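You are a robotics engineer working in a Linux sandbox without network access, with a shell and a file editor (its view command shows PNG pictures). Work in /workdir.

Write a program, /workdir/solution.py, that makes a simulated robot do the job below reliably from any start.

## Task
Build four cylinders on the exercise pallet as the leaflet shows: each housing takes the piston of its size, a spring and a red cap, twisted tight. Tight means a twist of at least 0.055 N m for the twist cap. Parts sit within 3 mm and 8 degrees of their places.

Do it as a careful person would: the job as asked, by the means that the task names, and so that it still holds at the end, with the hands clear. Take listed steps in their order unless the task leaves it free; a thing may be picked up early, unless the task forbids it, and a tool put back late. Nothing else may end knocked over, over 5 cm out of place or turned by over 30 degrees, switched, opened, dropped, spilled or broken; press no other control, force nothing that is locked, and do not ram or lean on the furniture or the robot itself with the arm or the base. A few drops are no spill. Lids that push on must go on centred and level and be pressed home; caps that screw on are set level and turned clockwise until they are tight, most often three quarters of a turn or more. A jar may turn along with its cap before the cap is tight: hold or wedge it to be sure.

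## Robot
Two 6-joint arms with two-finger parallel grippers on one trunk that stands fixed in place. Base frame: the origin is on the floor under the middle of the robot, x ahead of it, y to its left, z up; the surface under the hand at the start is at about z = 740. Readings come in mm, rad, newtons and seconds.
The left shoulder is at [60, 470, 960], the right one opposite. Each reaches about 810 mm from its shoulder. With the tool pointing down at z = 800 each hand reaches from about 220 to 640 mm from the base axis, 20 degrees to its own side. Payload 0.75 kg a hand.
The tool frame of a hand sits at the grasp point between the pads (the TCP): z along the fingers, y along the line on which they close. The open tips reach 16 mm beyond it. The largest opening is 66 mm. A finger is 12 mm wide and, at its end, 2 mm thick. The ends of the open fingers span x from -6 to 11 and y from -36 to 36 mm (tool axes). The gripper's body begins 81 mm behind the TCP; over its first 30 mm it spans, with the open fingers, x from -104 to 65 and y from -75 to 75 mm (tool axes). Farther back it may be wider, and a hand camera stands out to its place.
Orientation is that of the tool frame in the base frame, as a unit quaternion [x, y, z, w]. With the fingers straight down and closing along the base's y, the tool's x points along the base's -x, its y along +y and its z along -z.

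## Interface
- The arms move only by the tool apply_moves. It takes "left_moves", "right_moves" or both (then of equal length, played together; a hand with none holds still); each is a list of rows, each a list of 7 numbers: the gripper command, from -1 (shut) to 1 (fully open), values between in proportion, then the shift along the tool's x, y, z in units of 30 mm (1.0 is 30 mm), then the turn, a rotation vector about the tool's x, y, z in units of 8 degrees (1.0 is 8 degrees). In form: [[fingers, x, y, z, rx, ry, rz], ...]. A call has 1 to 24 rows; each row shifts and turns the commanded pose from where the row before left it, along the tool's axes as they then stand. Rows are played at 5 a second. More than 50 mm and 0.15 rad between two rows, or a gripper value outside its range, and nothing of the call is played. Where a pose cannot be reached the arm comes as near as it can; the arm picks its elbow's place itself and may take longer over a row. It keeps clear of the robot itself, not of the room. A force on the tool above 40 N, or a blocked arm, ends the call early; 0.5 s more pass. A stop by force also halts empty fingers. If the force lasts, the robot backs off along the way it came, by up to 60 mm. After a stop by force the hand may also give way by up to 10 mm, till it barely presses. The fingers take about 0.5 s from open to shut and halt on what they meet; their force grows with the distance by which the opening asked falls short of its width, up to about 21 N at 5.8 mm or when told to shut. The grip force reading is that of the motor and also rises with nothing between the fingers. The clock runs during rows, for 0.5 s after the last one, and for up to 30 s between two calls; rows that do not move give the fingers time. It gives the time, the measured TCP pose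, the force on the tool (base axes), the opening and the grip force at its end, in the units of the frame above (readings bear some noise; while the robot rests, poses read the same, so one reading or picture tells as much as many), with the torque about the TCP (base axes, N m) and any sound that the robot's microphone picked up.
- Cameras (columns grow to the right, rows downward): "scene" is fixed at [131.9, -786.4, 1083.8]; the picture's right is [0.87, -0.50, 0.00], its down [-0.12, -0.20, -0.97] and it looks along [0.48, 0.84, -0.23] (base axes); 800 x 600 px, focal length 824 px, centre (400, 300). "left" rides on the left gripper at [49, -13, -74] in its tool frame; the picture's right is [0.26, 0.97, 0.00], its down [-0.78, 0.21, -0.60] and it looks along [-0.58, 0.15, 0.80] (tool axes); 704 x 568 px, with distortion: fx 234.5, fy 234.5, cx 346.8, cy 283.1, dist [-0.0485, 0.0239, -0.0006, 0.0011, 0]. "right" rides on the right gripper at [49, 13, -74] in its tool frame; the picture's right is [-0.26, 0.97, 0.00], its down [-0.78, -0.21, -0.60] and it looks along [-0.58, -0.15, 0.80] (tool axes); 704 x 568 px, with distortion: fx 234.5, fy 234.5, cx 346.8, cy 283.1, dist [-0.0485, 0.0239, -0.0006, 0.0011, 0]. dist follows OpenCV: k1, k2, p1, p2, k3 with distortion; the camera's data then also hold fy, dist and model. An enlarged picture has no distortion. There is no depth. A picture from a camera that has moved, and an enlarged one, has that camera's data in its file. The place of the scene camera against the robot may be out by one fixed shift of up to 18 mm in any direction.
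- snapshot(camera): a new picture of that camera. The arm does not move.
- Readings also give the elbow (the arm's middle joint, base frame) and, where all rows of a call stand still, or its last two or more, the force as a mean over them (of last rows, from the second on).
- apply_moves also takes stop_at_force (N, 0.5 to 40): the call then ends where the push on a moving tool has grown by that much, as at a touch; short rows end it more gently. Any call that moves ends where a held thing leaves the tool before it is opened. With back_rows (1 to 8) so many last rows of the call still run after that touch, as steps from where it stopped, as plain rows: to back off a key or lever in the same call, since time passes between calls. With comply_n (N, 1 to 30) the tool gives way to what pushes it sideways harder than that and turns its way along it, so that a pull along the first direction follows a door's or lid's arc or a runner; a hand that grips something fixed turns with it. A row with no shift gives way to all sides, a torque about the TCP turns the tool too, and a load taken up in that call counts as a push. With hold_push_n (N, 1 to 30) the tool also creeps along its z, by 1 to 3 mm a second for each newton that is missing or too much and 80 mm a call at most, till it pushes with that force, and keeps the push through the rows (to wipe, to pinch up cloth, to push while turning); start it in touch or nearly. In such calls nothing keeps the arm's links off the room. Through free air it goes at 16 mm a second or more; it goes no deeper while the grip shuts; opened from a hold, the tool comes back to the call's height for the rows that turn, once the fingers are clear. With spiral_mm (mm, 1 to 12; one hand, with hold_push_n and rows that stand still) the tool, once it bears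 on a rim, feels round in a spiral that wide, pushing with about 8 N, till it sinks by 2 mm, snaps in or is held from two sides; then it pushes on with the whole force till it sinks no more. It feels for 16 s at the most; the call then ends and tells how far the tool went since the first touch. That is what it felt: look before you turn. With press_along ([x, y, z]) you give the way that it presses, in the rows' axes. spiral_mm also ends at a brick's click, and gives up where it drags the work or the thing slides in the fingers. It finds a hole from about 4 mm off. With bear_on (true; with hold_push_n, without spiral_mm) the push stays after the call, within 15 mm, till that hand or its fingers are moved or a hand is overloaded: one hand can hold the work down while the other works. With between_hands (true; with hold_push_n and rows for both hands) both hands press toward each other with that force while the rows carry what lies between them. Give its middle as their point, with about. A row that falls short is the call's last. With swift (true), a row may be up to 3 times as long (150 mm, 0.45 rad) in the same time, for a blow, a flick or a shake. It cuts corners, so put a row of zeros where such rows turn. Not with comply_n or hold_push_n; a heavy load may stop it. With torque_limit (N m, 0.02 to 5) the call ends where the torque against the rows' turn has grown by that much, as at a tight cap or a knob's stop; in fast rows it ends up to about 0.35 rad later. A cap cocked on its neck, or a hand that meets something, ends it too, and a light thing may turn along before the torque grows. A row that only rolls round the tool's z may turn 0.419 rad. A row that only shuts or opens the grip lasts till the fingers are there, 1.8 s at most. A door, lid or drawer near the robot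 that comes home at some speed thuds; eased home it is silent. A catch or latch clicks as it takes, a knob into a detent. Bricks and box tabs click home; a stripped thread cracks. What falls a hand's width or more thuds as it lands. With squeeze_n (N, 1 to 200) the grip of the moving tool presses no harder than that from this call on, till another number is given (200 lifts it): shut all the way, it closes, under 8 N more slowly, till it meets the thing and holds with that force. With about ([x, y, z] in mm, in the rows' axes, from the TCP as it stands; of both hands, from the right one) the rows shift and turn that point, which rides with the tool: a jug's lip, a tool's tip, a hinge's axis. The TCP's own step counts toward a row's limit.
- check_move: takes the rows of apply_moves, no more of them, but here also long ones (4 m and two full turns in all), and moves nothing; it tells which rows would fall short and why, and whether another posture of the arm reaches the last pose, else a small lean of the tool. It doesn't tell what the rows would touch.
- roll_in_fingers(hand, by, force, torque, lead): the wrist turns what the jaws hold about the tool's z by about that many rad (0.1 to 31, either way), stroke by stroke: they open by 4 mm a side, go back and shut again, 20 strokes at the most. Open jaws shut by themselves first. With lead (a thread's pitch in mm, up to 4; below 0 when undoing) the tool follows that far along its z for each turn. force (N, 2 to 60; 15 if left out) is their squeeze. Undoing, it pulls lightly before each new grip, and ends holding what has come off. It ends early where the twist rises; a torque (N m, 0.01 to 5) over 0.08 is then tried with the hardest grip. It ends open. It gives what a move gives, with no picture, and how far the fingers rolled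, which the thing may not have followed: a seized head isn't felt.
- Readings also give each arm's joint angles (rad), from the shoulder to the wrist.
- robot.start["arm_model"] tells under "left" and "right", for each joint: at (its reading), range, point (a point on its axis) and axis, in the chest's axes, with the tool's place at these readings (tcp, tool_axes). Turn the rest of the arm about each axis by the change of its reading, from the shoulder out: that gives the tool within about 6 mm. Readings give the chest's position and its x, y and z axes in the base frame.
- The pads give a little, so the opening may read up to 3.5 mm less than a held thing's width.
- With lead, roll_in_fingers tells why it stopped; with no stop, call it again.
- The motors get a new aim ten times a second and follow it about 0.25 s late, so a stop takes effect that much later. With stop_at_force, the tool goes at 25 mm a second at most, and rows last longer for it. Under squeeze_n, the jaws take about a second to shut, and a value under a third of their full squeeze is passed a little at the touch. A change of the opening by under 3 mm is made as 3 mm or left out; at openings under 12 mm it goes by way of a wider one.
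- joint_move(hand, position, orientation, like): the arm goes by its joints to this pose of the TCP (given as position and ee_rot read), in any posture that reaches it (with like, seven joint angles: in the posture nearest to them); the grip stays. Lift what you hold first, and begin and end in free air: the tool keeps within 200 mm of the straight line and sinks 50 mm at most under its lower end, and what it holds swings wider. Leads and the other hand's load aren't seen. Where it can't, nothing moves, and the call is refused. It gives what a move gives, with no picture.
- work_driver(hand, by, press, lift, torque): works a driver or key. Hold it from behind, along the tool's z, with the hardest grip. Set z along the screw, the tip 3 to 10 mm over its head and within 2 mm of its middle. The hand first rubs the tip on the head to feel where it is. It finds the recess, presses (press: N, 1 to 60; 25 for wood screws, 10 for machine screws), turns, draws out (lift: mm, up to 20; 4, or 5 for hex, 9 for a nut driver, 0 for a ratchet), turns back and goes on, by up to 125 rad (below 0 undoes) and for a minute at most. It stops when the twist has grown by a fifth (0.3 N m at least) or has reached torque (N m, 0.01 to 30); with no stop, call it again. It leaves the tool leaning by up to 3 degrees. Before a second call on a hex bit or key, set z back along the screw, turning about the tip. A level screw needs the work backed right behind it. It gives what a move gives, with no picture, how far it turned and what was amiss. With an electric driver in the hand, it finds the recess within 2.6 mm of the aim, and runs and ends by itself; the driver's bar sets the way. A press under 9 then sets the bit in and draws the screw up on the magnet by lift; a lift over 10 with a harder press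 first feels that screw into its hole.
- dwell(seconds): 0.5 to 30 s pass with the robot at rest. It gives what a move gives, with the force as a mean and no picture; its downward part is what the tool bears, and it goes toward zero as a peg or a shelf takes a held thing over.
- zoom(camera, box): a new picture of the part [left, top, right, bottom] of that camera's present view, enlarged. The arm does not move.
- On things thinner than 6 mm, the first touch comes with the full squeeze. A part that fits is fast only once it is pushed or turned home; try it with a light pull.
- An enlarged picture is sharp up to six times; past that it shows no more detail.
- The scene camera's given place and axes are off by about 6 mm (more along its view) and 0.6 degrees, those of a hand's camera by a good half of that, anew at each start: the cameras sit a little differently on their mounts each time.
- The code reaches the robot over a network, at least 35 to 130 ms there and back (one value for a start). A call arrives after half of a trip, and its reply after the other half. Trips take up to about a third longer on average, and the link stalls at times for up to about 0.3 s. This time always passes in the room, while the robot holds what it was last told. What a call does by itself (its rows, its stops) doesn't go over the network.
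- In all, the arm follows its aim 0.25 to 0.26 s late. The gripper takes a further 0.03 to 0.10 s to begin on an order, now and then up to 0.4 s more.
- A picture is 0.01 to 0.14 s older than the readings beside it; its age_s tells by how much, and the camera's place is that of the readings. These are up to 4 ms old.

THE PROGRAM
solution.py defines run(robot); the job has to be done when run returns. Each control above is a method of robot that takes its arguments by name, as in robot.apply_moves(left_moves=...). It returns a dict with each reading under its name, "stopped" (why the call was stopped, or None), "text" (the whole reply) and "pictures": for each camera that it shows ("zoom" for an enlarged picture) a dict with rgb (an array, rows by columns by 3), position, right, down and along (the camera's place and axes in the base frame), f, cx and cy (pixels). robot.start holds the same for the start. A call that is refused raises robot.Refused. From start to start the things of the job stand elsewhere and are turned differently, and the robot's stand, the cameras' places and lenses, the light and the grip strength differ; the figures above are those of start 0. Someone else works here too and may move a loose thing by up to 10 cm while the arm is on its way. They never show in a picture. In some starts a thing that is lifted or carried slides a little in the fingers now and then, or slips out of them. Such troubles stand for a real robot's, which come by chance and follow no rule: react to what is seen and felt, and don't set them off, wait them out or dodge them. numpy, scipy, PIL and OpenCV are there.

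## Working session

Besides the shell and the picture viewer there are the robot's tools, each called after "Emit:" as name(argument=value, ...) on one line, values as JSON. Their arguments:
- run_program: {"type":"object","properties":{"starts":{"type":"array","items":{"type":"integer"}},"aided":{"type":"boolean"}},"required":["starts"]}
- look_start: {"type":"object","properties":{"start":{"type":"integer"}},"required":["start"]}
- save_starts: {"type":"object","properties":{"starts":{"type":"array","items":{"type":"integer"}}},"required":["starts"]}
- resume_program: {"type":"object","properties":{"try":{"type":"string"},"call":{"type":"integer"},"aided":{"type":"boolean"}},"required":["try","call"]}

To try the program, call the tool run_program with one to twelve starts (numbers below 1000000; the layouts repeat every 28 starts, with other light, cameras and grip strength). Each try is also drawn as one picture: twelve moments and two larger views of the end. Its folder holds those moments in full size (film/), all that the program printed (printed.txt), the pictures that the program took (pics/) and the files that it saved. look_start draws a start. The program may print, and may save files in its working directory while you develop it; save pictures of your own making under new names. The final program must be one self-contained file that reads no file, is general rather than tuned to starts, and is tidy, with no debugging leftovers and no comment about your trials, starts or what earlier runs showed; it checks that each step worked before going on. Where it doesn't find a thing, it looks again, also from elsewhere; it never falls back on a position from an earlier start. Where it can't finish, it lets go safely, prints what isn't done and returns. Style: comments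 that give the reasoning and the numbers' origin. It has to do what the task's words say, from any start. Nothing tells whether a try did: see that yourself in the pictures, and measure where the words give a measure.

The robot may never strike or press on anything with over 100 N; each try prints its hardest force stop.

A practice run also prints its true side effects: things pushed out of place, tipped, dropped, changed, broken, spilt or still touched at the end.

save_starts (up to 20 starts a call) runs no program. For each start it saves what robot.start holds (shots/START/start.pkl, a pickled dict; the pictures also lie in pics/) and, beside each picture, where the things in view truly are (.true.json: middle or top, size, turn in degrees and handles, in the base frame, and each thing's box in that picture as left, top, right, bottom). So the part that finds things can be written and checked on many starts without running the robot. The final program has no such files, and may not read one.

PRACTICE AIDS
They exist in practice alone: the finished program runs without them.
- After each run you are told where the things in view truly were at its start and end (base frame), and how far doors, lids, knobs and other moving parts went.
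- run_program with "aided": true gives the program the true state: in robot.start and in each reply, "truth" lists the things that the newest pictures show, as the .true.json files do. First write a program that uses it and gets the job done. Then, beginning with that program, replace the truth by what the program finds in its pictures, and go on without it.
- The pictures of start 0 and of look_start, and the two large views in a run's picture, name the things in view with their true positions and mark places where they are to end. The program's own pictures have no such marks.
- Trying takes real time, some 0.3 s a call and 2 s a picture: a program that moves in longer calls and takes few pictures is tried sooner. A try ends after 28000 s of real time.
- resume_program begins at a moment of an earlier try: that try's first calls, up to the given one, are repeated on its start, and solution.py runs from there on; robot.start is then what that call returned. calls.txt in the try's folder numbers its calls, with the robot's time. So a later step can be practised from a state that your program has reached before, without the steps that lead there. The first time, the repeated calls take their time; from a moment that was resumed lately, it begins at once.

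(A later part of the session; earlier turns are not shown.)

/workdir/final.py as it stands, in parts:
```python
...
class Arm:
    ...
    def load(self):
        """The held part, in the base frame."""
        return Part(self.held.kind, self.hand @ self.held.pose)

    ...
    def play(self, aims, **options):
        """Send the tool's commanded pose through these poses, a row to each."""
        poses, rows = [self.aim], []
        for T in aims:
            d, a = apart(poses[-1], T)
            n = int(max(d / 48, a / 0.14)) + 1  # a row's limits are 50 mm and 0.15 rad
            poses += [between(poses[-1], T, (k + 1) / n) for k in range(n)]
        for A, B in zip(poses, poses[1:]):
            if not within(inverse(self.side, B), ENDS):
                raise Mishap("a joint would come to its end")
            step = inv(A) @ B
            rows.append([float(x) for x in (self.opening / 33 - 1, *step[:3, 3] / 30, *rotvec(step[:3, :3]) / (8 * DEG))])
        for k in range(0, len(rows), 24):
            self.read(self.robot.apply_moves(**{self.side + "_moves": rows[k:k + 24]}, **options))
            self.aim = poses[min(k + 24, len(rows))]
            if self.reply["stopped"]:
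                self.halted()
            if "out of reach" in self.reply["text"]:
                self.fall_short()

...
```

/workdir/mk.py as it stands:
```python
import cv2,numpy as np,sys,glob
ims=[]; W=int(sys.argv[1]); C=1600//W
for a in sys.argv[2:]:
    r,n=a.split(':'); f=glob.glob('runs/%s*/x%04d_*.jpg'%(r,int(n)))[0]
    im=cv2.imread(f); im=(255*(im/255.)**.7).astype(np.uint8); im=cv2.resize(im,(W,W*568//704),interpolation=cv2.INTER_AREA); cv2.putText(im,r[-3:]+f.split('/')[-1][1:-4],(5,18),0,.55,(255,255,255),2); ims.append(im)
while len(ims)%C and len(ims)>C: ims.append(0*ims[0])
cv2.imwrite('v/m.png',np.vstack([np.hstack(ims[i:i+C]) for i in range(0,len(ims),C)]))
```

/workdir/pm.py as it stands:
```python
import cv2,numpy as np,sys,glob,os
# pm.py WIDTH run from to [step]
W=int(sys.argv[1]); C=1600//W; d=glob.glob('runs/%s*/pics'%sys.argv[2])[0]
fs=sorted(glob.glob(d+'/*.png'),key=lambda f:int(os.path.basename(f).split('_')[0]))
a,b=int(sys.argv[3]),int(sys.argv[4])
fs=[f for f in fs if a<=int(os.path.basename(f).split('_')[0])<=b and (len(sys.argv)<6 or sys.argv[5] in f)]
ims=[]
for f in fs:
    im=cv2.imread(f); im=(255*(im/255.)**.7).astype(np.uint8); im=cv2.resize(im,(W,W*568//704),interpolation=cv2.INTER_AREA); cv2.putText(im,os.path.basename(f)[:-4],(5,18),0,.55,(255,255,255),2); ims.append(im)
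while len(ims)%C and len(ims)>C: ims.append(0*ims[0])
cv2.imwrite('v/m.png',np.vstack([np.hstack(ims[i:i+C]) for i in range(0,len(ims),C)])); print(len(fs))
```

View /workdir/v/m.png

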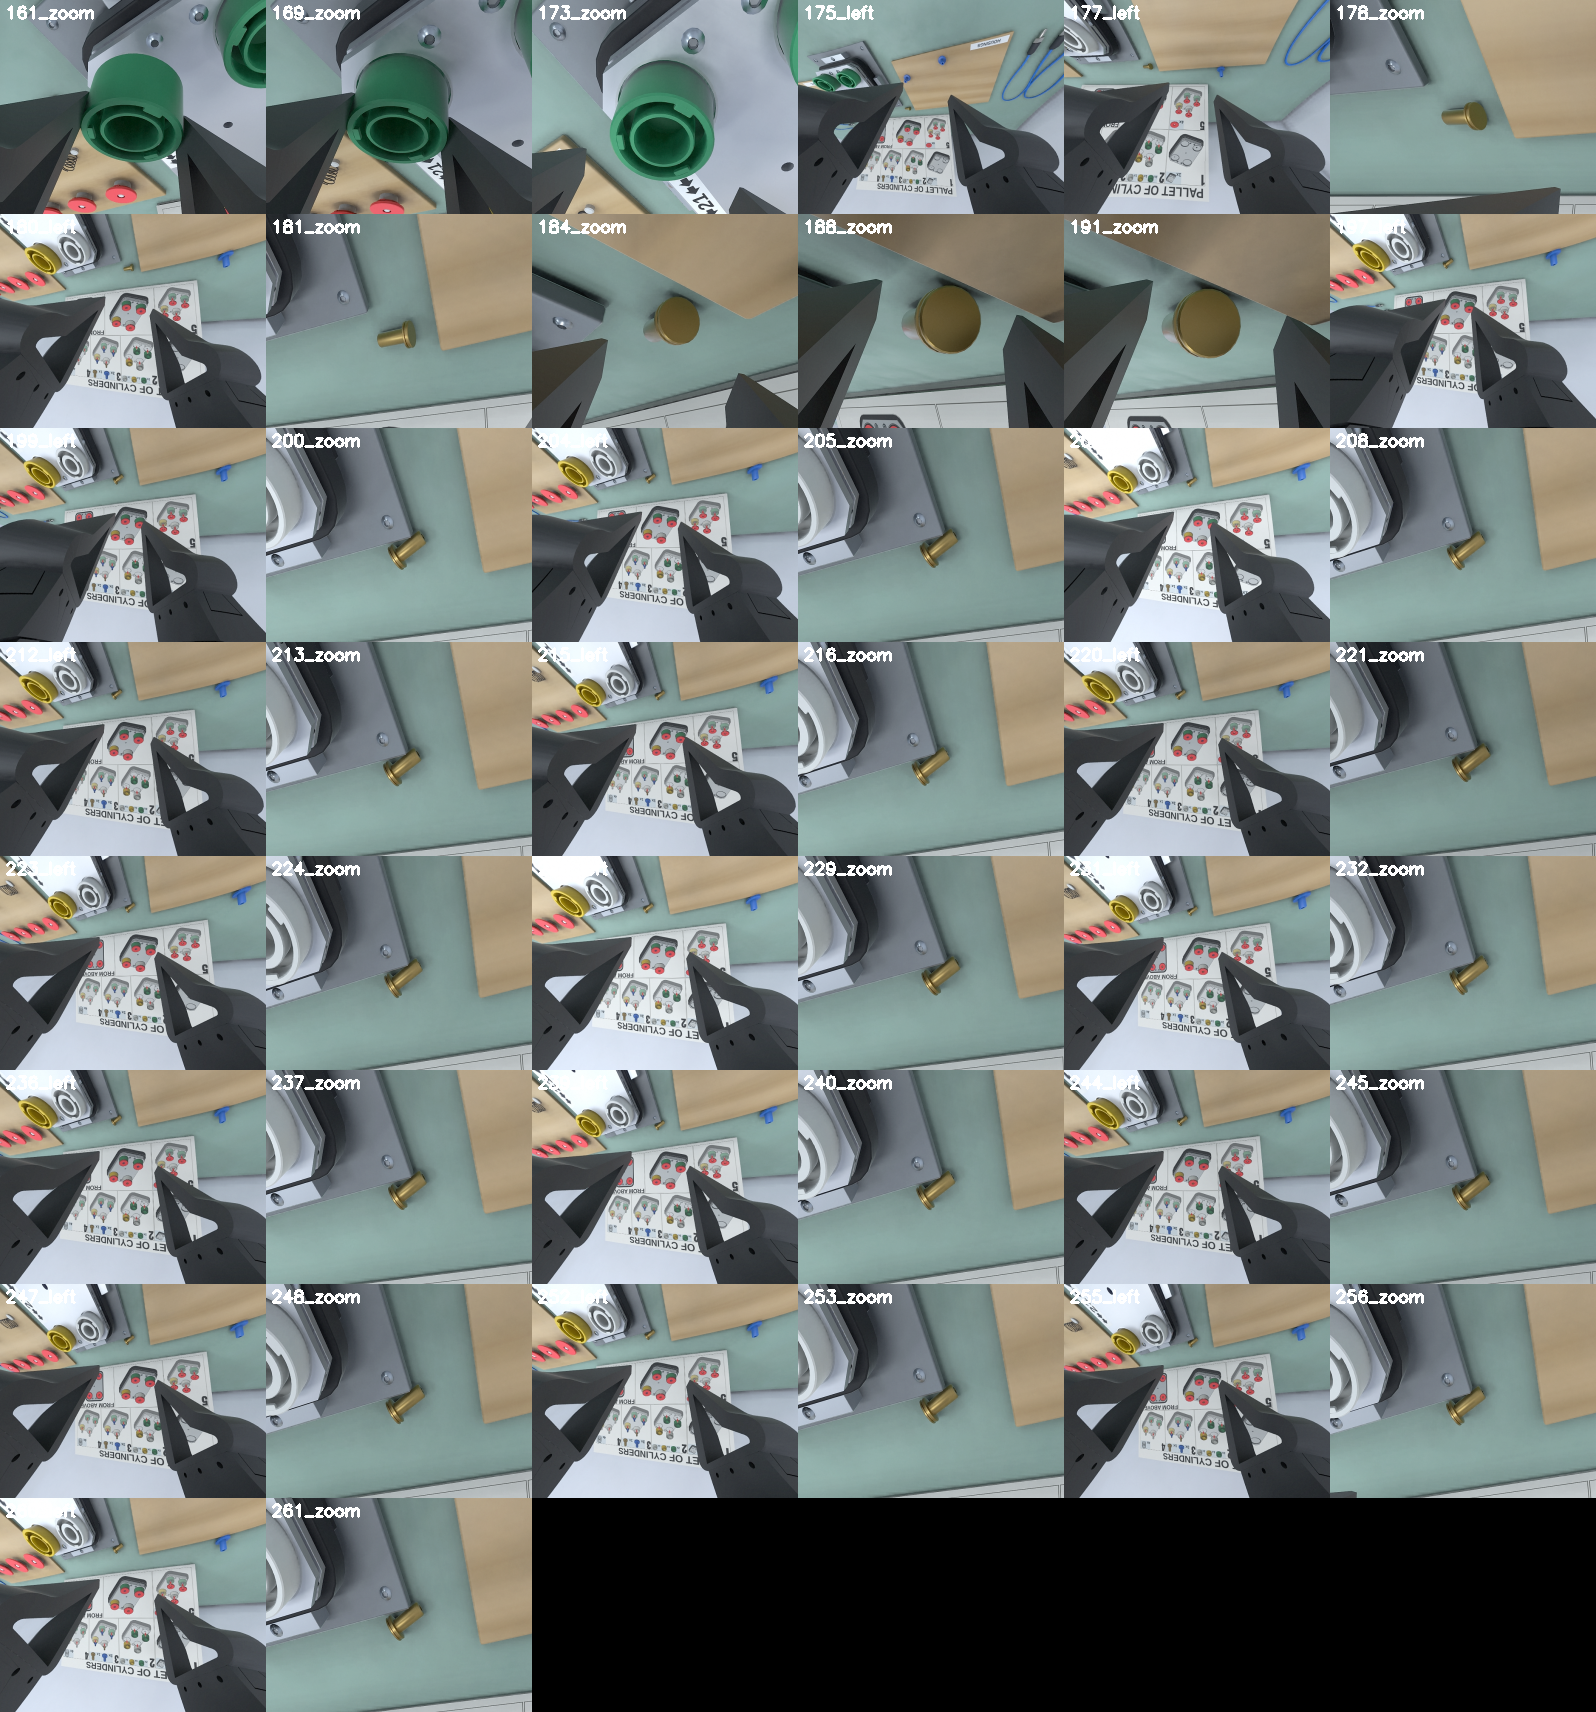

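```bash
cd /workdir; python3 pm.py 533 074_start387 181 197 zoom; cp v/m.png v/m1.png;  sed -n '255,330p' runs/074_start383/calls.txt | tr '\n' '|' | sed 's/apply_moves/m/g; s/ s / /g'; ls runs/074_start383/pics | grep png | sort -n | tr '\n' ' ' | sed 's/.png//g' | tail -c 1300
```

```text
4
255 377.8 m|256 377.9 zoom|257 379.3 m|258 381.7 m|259 381.7 zoom|260 382.0 zoom|261 384.7 m|262 384.7 snapshot|263 384.9 zoom|264 386.0 zoom|265 397.8 m|266 397.9 zoom|267 400.1 m|268 401.4 m|269 401.5 zoom|270 403.1 m|271 404.4 m|272 406.8 m|273 409.5 m|274 409.6 snapshot|275 409.7 zoom|276 421.7 m|277 423.0 m|278 423.1 snapshot|279 423.2 zoom|280 435.2 m|281 436.3 m|282 436.4 snapshot|283 436.5 zoom|284 448.6 m|285 449.8 m|286 449.8 snapshot|287 450.0 zoom|288 463.2 m|289 464.3 m|290 464.4 snapshot|291 464.6 zoom|292 477.1 m|293 478.2 m|294 478.3 snapshot|295 478.4 zoom|296 491.0 m|297 492.1 m|298 492.2 snapshot|299 492.3 zoom|300 504.7 m|301 505.8 m|302 505.9 snapshot|303 506.1 zoom|304 518.2 m|305 519.4 m|306 519.4 snapshot|307 519.6 zoom|308 532.2 m|309 533.3 m|310 533.4 snapshot|311 533.5 zoom|312 545.8 m|313 546.9 m|314 547.0 snapshot|315 547.1 zoom|316 559.6 m|317 560.8 m|318 560.8 snapshot|319 561.0 zoom|320 574.3 m|321 575.5 m|322 575.5 snapshot|323 575.7 zoom|324 588.5 m|325 589.7 m|326 589.7 snapshot|327 589.9 zoom|328 602.7 m|329 603.8 m|330 603.9 snapshot|oom 155_zoom 158_left 159_zoom 160_zoom 161_zoom 163_zoom 168_zoom 174_zoom 185_zoom 188_zoom 190_left 191_zoom 194_zoom 198_zoom 202_zoom 203_zoom 216_zoom 220_zoom 221_zoom 223_left 224_zoom 226_zoom 231_zoom 236_zoom 237_zoom 248_zoom 251_zoom 252_zoom 254_left 255_zoom 258_zoom 262_zoom 267_left 268_zoom 271_zoom 275_zoom 279_zoom 280_zoom 293_zoom 296_zoom 297_zoom 299_left 300_zoom 301_zoom 304_zoom 307_zoom 312_left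 313_zoom 317_left 318_zoom 321_left 322_zoom 326_left 327_zoom 330_left 331_zoom 335_left 336_zoom 339_left 340_zoom 344_left 345_zoom 348_left 349_zoom 353_left 354_zoom 357_left 358_zoom 362_left 363_zoom 366_left 367_zoom 370_left 371_zoom 375_left 376_zoom 379_left 380_zoom 383_left 384_zoom 388_left 389_zoom 392_left 393_zoom 396_left 397_zoom 401_left 402_zoom 405_left 406_zoom 409_left 410_zoom 414_left 415_zoom 418_left 419_zoom 422_left 423_zoom 426_left 427_zoom 431_left 432_zoom 435_left 436_zoom 439_left 440_zoom 443_left 444_zoom 448_left 449_zoom 452_left 453_zoom 456_left 457_zoom 460_left 461_zoom 465_left 466_zoom 469_left 470_zoom 473_left 474_zoom 477_left 478_zoom 482_left 483_zoom 486_left 487_zoom 490_left 491_zoom 494_left 495_zoom 499_left 500_zoom 503_left 504_zoom 507_left 508_zoom 511_left 512_zoom 516_left 517_zoom 520_left 521_zoom 
```

View /workdir/v/m1.png

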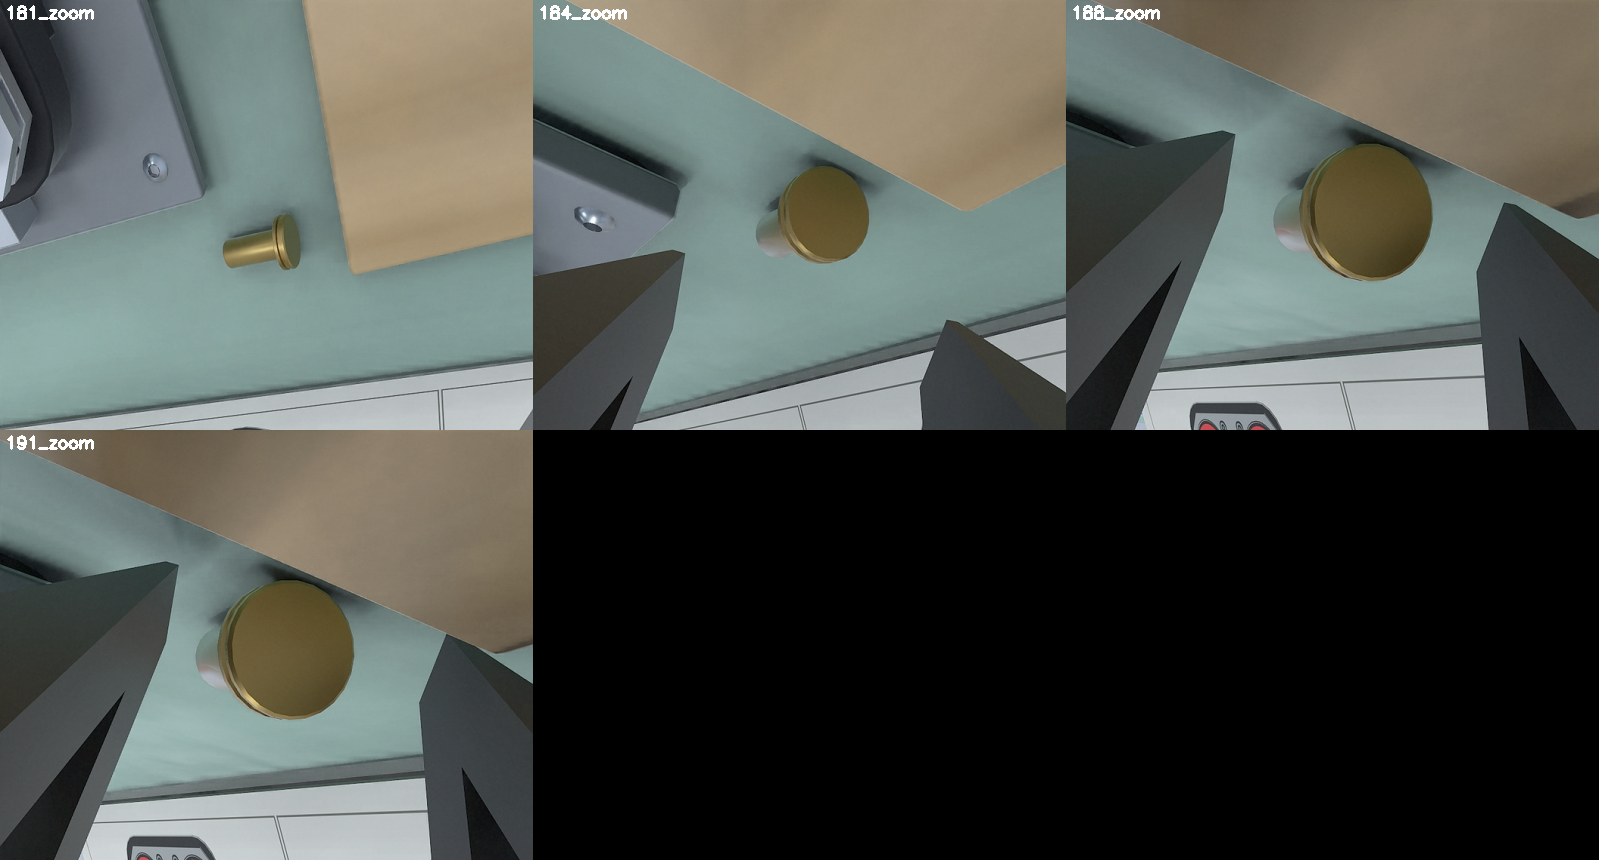

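```bash
cd /workdir; python3 pm.py 533 074_start383 300 319 zoom
```

```text
6
```

View /workdir/v/m.png

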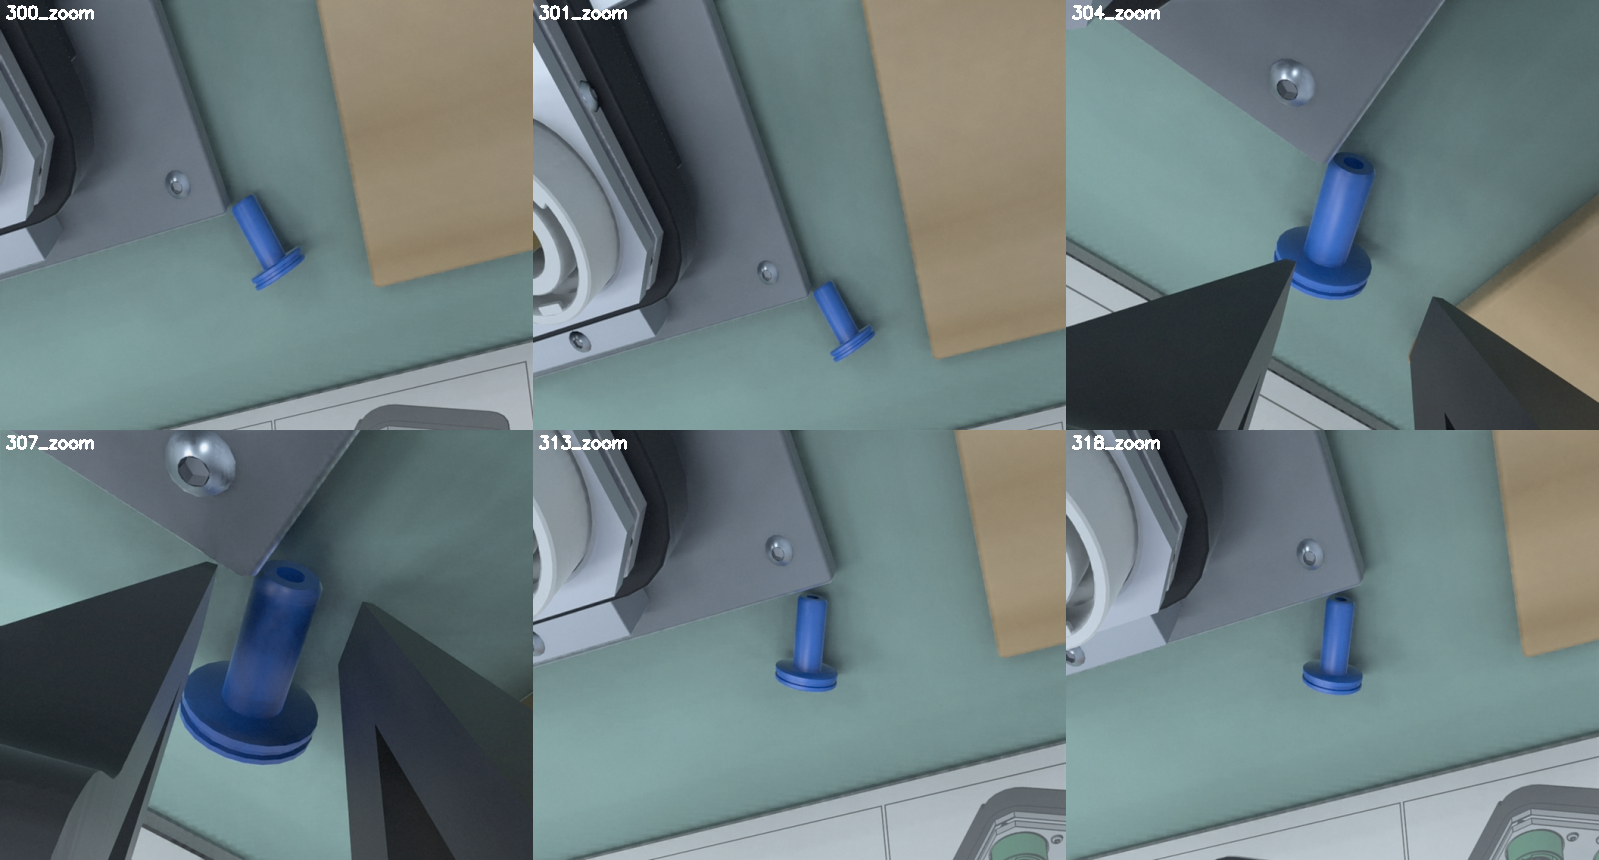

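```bash
cd /workdir; cat t97.py t101.py; grep -n "def finger_corners" -A14 src/b_vision.py; ls -d runs/0[67]* | awk -F'start' '{print $0, $2%28}' | awk '$2==19||$2==23||$2==6' ; python3 - <<'E'
import json,glob
for s in (383,387):
    for f in sorted(glob.glob(f'runs/074_start{s}/*'))[:8]: print(f)
E
ls shots | tr '\n' ' '
```

```text
from dv import *
job=load('067_start357/ck_0_near_right.pkl'); room=job.room; room.loose=[]; room.tried=[]
for p in LEAFLET:
    if not room.built[p]: room.build_in(p,LEAFLET[p][0])
def place(kind,x,y,head=None):
    R=np.eye(3) if head is None else about_z(head*DEG)@about_y(kind.tilts[-1][0]*DEG)
    p=Part(kind,pose(R,np.array([x,y,750.])-R@kind.middle)); p.pose=shifted(p.pose,UP*(TABLE-p.lowest)); return p
def row(kind,x,head,ys):
    s=''
    for y in ys:
        p=place(kind,x,y,head)
        if room.fixtures(apply(p.pose,kind.skin)).min()<0: s+='  .'; continue
        g=plan(room,job.arms,p,'near right'); s+='%3d'%min(99,g.cost) if g else '  X'
    return s
if __name__=='__main__':
    ys=range(200,-141,-20)
    for a in sys.argv[1:]:
        k,h=a.split(':'); kind=globals()[k]; head=None if h=='s' else int(h)
        print('%-10s'%a,''.join('%3d'%(y//10) for y in ys))
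        for x in (700,680,660,640,600): print('%-10d'%x,row(kind,x,head,ys),flush=True)
from dv import *
import sys
for run,ck in (('067_start342','2_near_right'),('050_start202','2_near_left')):
    job=load(run+f'/ck_{ck}.pkl'); room=job.room; room.tried=[]
    ps=[p for p in room.loose if p.kind is SPRING and norm(p.middle[:2]-[666,-68])<12]
    p=ps[0]; settled(p,p.middle+200*UP,0); arm=job.arms[1]
    print(run,p.middle,'heading',np.arctan2(p.pose[1,2],p.pose[0,2])/DEG,'bearing',arm.bearing(p.middle)/DEG,'errors',arm.errors[:6]/DEG,arm.errors[9:])
    print([(q.kind.name,q.middle.round()) for q in room.loose if norm(q.middle-p.middle)<160])
    for sgn in (1,-1):
      print('camera','below' if sgn>0 else 'above')
      print('     '+' '.join('%9d'%l for l in range(34,52,2)))
      for az in range(4,64,5):
        row=[]
        for lean in range(34,52,2):
            L=sgn*lean*DEG; a=(az+(0 if sgn>0 else 180))*DEG
            q=p.middle+4*np.sin(L)*level(a); q[2]=p.lowest+2.2+5.05*abs(np.sin(L))
            H=pose(leaning(a,L),q)
            if not arm.reaches(H): row.append('        .'); continue
            P=apply(H,hand_points(arm,28))
            r='R' if not reaches_along(arm,H,arm.slant(q)) else ' '
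            row.append('%s%4.0f/%3.0f'%(r,room.clearance(P[120:],[p]),P[120:,2].min()-740))
        print('%4d '%az+' '.join(row))
74:def finger_corners(side, width, length):
75-    """The hand's frame has the tool's axes and its origin midway between the
76-    fingertips. A fingertip is 10 x 1.5 mm; the slopes of its four faces were
77-    measured in the hand cameras' pictures."""
78-    return [[x, side * (width / 2 + y), -d] for d in (0, length)
79-            for x in (-5.05 - 0.343 * d, 5.05 + 0.193 * d)
80-            for y in (0.14 + 0.093 * d, 1.68 + 0.463 * d)]
81-
82-
83-class Fingers:
84-    freedom, colour = 3, None
85-
86-    def __init__(self, width):
87-        self.width = width
88-        self.solids = []
runs/060_start286 6
runs/062_start299 19
runs/062_start303 23
runs/063_start314 6
runs/064_start327 19
runs/065_start331 23
runs/066_start342 6
runs/067_start342 6
runs/067_start355 19
runs/068_start342 6
runs/069_start342 6
runs/070_start342 6
runs/071_start370 6
runs/071_start398 6
runs/072_start359 23
runs/074_start383 19
runs/074_start387 23
runs/074_start383/calls.txt
runs/074_start383/film
runs/074_start383/film.png
runs/074_start383/pics
runs/074_start383/printed.txt
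runs/074_start383/solution.py
runs/074_start387/calls.txt
runs/074_start387/film
runs/074_start387/film.png
runs/074_start387/pics
runs/074_start387/printed.txt
runs/074_start387/solution.py
0 1 10 11 12 13 14 15 16 17 18 19 2 20 21 22 23 24 25 26 27 3 4 5 6 7 8 9 
```

```bash
cd /workdir; cat > t104.py <<'E'
import json,glob,numpy as np
for s in range(28):
    th={}
    for f in glob.glob(f'shots/{s}/pics/*.true.json')+glob.glob(f'shots/{s}/*.true.json'):
        d=json.load(open(f)); d=d['things'] if isinstance(d,dict) else d
        for t in d: th[(t['name'],tuple(np.round(t['centre'])))]=t
    pal=[t for t in th.values() if 'pallet' in t['name']]
    out=[]
    for t in th.values():
        if any(k in t['name'] for k in('piston','housing','spring','cap')) and t['centre'][0]>615 and (t.get('tilt',0)>20 or t['centre'][2]<757):
            out.append('%s%s t%s y%s'%(t['name'].replace('piston','p').replace('wide ','w').replace('narrow ','n'),np.array(t['centre'],int),t.get('tilt'),t.get('yaw')))
    print(s,[(np.array(p['centre'],int),p.get('yaw')) for p in pal][:1],out)
E
python3 t104.py; for r in 062_start299 064_start327 067_start355 062_start303 065_start331 072_start359; do echo $r; grep -h "grasp\|MISHAP\|shut\|=====\|recognise b.*\[6[2-9]" runs/$r/log.txt | awk '/===== 1 far left/{f=1} /===== 2 far left/{f=0} f' | cut -c1-150 | tr -s ' '| grep -v ===== ; done
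```

```text
0 [] ['p spring[ 691 -351  747] t90 y-92.0']
1 [] ['wp[677 251 755] t28 y124.0']
2 [] ['p spring[ 646 -358  756] t0 y-17.0', 'whousing[671 272 759] t22 y-4.0']
3 [] ['p spring[673 -90 748] t0 y0.0']
4 [(array([520,  35, 772]), -90.0)] []
5 [] []
6 [] ['p spring[666 -68 747] t90 y-6.0', 'p spring[ 663 -251  756] t0 y169.0']
7 [] ['np[691 281 746] t100 y90.0']
8 [] ['np[689 360 746] t100 y-80.0']
9 [] ['p spring[ 665 -371  756] t0 y16.0', 'whousing[671 418 759] t21 y-155.0']
10 [] ['p spring[ 662 -102  756] t0 y60.0']
11 [] []
12 [] ['np[677 161 746] t100 y117.0', 'p spring[ 670 -173  756] t0 y-35.0']
13 [] ['p spring[ 663 -152  756] t0 y-155.0']
14 [] ['wp[699 332 747] t104 y-109.0', 'p spring[ 656 -375  756] t0 y88.0']
15 [] []
16 [] ['np[691 430 746] t100 y-102.0', 'p spring[ 670 -266  747] t90 y-90.0']
17 [] ['p spring[ 680 -275  747] t90 y-90.0']
18 [] []
19 [] ['wp[646 131 747] t104 y-164.0']
20 [] []
21 [] ['p spring[ 685 -168  747] t90 y-92.0']
22 [] ['wp[696 191 747] t104 y-104.0']
23 [] ['np[649 131 746] t100 y-35.0', 'wp[676 330 755] t30 y-132.0']
24 [] ['np[673 159 752] t0 y-110.0']
25 [] ['np[688 176 746] t100 y-88.0']
26 [] []
27 [] []
062_start299
#193 grasp left cost 1.50 lean 30.00 pitch 30.00 way [ 0.6 0. -1. ] span 8.50 open 24.50
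#200 shut miss [0.4 0.2 1.1] w 7.20
#220 grasp left cost 3.23 lean 45.00 pitch 45.00 way [ 0.3 -0.1 -1. ] span 8.50 open 24.50
#227 shut miss [ 0.9 -0.7 1. ] w 7.20
#248 recognise blue piston 0.72 [646.9 134.5 745.5] tilt 102.77 low 738.07 out True
#248 grasp left cost 33.45 lean 40.00 pitch 138.98 way [ 0.6 -0.1 -1. ] span 19.50 open 35.50
#255 shut miss [-0.6 -0.9 -1.1] w 17.70
#269 grasp right cost 22.92 lean 4.20 pitch 100.00 way [ 0.1 0.6 -1. ] span 8.50 open 24.50
#277 shut miss [ 0.6 0.7 -0.5] w 7.20
#289 grasp left cost 0.18 lean 20.00 pitch 20.00 way [ 0.6 0.1 -1. ] span 8.50 open 24.50
#296 shut miss [ 0.9 -0.4 -0.4] w 7.20
#320 grasp right cost 18.68 lean 41.97 pitch 60.00 way [ 0.1 0.6 -1. ] span 8.50 open 24.50
#328 shut miss [-1.1 -0.7 -1.4] w 7.20
#342 grasp left cost 0.15 lean 25.00 pitch 25.00 way [ 0.5 -0.4 -1. ] span 8.50 open 24.50
#349 shut miss [-0.8 1.4 -0.7] w 7.20
064_start327
#157 grasp left cost 1.50 lean 30.00 pitch 30.00 way [ 0.6 0. -1. ] span 8.50 open 24.50
#164 shut miss [0. 0.1 0.9] w 7.30
#185 grasp left cost 3.23 lean 45.00 pitch 45.00 way [ 0.3 -0.1 -1. ] span 8.50 open 24.50
#192 shut miss [0.1 0.7 0. ] w 7.10
#214 recognise blue piston 0.78 [646.1 135.5 746.9] tilt 104.96 low 739.58 out True
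#215 recognise black spring 0.25 [662.8 137.8 704.4] tilt 9.51 low 694.64 out True
#216 recognise black spring 0.21 [620. 121.5 758.9] tilt 100.11 low 750.69 out True
#216 grasp left cost 32.62 lean 40.00 pitch 141.04 way [ 0.6 -0.1 -1. ] span 19.50 open 35.50
#223 shut miss [-0.2 -0.9 0.7] w 17.80
#235 grasp right cost 20.89 lean 40.20 pitch 65.00 way [ 0.1 0.6 -1. ] span 8.50 open 24.50
#242 shut miss [-1.4 0.7 0. ] w 7.30
#256 grasp left cost 0.11 lean 20.00 pitch 20.00 way [ 0.5 -0.4 -1. ] span 8.50 open 24.50
#259 MISHAP the blue piston is not where it was
#268 grasp left cost 0.13 lean 25.00 pitch 25.00 way [ 0.5 -0.4 -1. ] span 8.50 open 24.50
#276 shut miss [ 0. -0.8 -1. ] w 7.10
#300 grasp left cost 0.33 lean 25.00 pitch 25.00 way [ 0.6 0.1 -1. ] span 8.50 open 24.50
#306 shut miss [-0.4 -0.3 0.6] w 7.10
067_start355
#159 grasp left cost 1.48 lean 30.00 pitch 30.00 way [ 0.6 0. -1. ] span 8.50 open 24.50
#166 shut miss [-0. -0.3 0.7] w 7.20
#188 grasp left cost 3.23 lean 45.00 pitch 45.00 way [ 0.3 -0.1 -1. ] span 8.50 open 24.50
#195 shut miss [ 0.6 0.2 -1.6] w 7.20
#219 recognise blue piston 0.75 [646.3 135.3 746.7] tilt 104.86 low 739.59 out True
#219 grasp left cost 32.53 lean 40.00 pitch 141.47 way [ 0.6 -0.1 -1. ] span 19.50 open 35.50
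#226 shut miss [-0. -2. 0.5] w 17.70
#238 grasp right cost 20.81 lean 40.43 pitch 65.00 way [ 0.1 0.6 -1. ] span 8.50 open 24.50
#246 shut miss [ 0.2 -0.3 -0.3] w 7.20
#261 grasp left cost 0.11 lean 20.00 pitch 20.00 way [ 0.5 -0.4 -1. ] span 8.50 open 24.50
#269 shut miss [ 1.5 -1.5 -0. ] w 7.20
#290 grasp left cost 0.32 lean 25.00 pitch 25.00 way [ 0.6 0.1 -1. ] span 8.50 open 24.50
#292 MISHAP the blue piston is not where it was
#299 recognise blue piston 0.17 [671.5 524.1 736.1] tilt 105.41 low 728.69 out True
#300 recognise blue piston 0.06 [653.2 517.5 621.2] tilt 4.97 low 608.17 out True
#302 recognise blue piston 0.09 [625.8 525.2 605.8] tilt 50.82 low 590.61 out True
#309 recognise blue piston 0.07 [660.3 521.5 648. ] tilt 47.02 low 632.64 out True
#310 recognise blue piston 0.06 [629.2 525.2 627.8] tilt 41.75 low 612.33 out True
#311 recognise blue piston 0.02 [656.2 489.8 763.2] tilt 88.54 low 753.20 out True
#311 grasp left cost 0.71 lean 20.00 pitch 20.00 way [ 0.6 0.1 -1. ] span 8.50 open 24.50
#317 shut miss [ 1.2 -1.5 -0. ] w 7.20
062_start303
#151 recognise brass piston 0.79 [650.2 128.7 747.2] tilt 101.08 low 740.61 out True
#152 recognise black spring 0.51 [672. 125.2 692.5] tilt 11.46 low 682.62 out True
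#152 grasp left cost 36.37 lean 40.00 pitch 137.41 way [ 0.6 -0.1 -1. ] span 15.60 open 31.60
#163 MISHAP the hand did not get to the brass piston
#168 recognise brass piston 0.80 [649.9 129.2 747. ] tilt 101.20 low 740.58 out True
#168 grasp left cost 36.74 lean 35.00 pitch 133.19 way [ 0.6 -0.1 -1. ] span 15.60 open 31.60
#176 shut miss [ 0.4 -0.3 0. ] w 14.50
#190 grasp left cost 20.51 lean 43.28 pitch 65.00 way [ 0.5 -0.4 -1. ] span 8.50 open 24.50
#198 shut miss [-0.2 1.3 -0.9] w 7.30
#212 grasp left cost 2.03 lean 30.00 pitch 30.00 way [ 0.5 -0.4 -1. ] span 8.50 open 24.50
#219 shut miss [-0.4 -0.5 0.8] w 7.30
#241 grasp left cost 3.39 lean 45.00 pitch 45.00 way [ 0.3 -0.1 -1. ] span 8.50 open 24.50
#248 shut miss [0.4 0.9 0.3] w 7.30
#252 MISHAP chaos: the held thing left the tool
#260 grasp left cost 23.60 lean 4.47 pitch 110.00 way [ 0.3 -0.1 -1. ] span 8.50 open 24.50
#268 shut miss [ 1.3 -1. 0.2] w 7.30
#283 grasp right cost 20.65 lean 40.28 pitch 65.00 way [ 0.1 0.6 -1. ] span 8.50 open 24.50
#291 shut miss [ 0.2 -0.5 -0.5] w 7.30
#310 grasp right cost 2.83 lean 45.00 pitch 45.00 way [ 0.1 0.6 -1. ] span 8.50 open 24.50
#319 shut miss [ 1.2 -0.3 -0.3] w 7.30
#329 MISHAP chaos: the held thing left the tool
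#340 grasp left cost 0.34 lean 15.00 pitch 15.00 way [ 0.6 -0. -1. ] span 8.50 open 24.50
#346 shut miss [-1.1 -1.4 0.3] w 7.30
#370 recognise blue piston 0.82 [679.1 327.4 754.3] tilt 27.71 low 738.95 out True
#370 grasp left cost 1.16 lean 17.29 pitch 45.00 way [ 0.6 0.1 -1. ] span 8.50 open 24.50
#377 shut miss [-0. 0.2 -1.5] w 6.90
065_start331
072_start359
#156 recognise brass piston 0.76 [649.7 128.2 746.7] tilt 100.82 low 740.18 out True
#156 grasp left cost 35.69 lean 44.00 pitch 140.93 way [ 0.6 -0.1 -1. ] span 15.60 open 31.60
#163 shut miss [-0.1 2.3 1. ] w 14.40
#176 grasp right cost 21.20 lean 40.08 pitch 60.00 way [ 0.1 0.6 -1. ] span 8.50 open 24.50
#184 shut miss [1.1 0.3 0.1] w 7.00
#198 grasp left cost 0.97 lean 30.00 pitch 30.00 way [ 0.5 -0.4 -1. ] span 8.50 open 24.50
#205 shut miss [1. 0.4 0.4] w 7.20
#226 grasp left cost 3.38 lean 45.00 pitch 45.00 way [ 0.3 -0.1 -1. ] span 8.50 open 24.50
#233 shut miss [ 0.1 -0.3 0.5] w 7.20
#253 grasp left cost 0.34 lean 15.00 pitch 15.00 way [ 0.6 -0. -1. ] span 8.50 open 24.50
#260 shut miss [-0. 0.5 -0.4] w 7.20
#281 recognise blue piston 0.79 [679.3 326.9 753.2] tilt 30.81 low 737.69 out True
#281 grasp left cost 1.80 lean 14.19 pitch 45.00 way [ 0.6 0.1 -1. ] span 8.50 open 24.50
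#288 shut miss [0.9 0.8 0.2] w 7.20grep: runs/065_start331/log.txt: No such file or directory
```

```bash
cd /workdir; python3 pm.py 400 074_start383 255 268 zoom; cp v/m.png v/m1.png; sed -n '218,236p' runs/074_start383/calls.txt | tr '\n' '|'; python3 mk.py 400 062_start299:254 064_start327:222 067_start355:225 062_start303:175 072_start359:162; python3 - <<'E'
import cv2,numpy as np
a=cv2.imread('/workdir/v/m1.png'); b=cv2.imread('/workdir/v/m.png'); print(a.shape,b.shape)
cv2.imwrite('/workdir/v/m.png',np.vstack([a,b]))
E
```

```text
4
218 318.1 s zoom|219 320.4 s apply_moves|220 320.5 s snapshot|221 320.6 s zoom|222 331.3 s apply_moves|223 331.3 s zoom|224 332.8 s apply_moves|225 334.8 s apply_moves|226 336.1 s apply_moves|227 336.2 s zoom|228 337.7 s apply_moves|229 339.1 s apply_moves|230 341.4 s apply_moves|231 345.0 s apply_moves|232 345.0 s snapshot|233 345.2 s zoom|234 348.9 s apply_moves|235 349.0 s zoom|236 351.2 s apply_moves|(322, 1600, 3) (644, 1600, 3)
```

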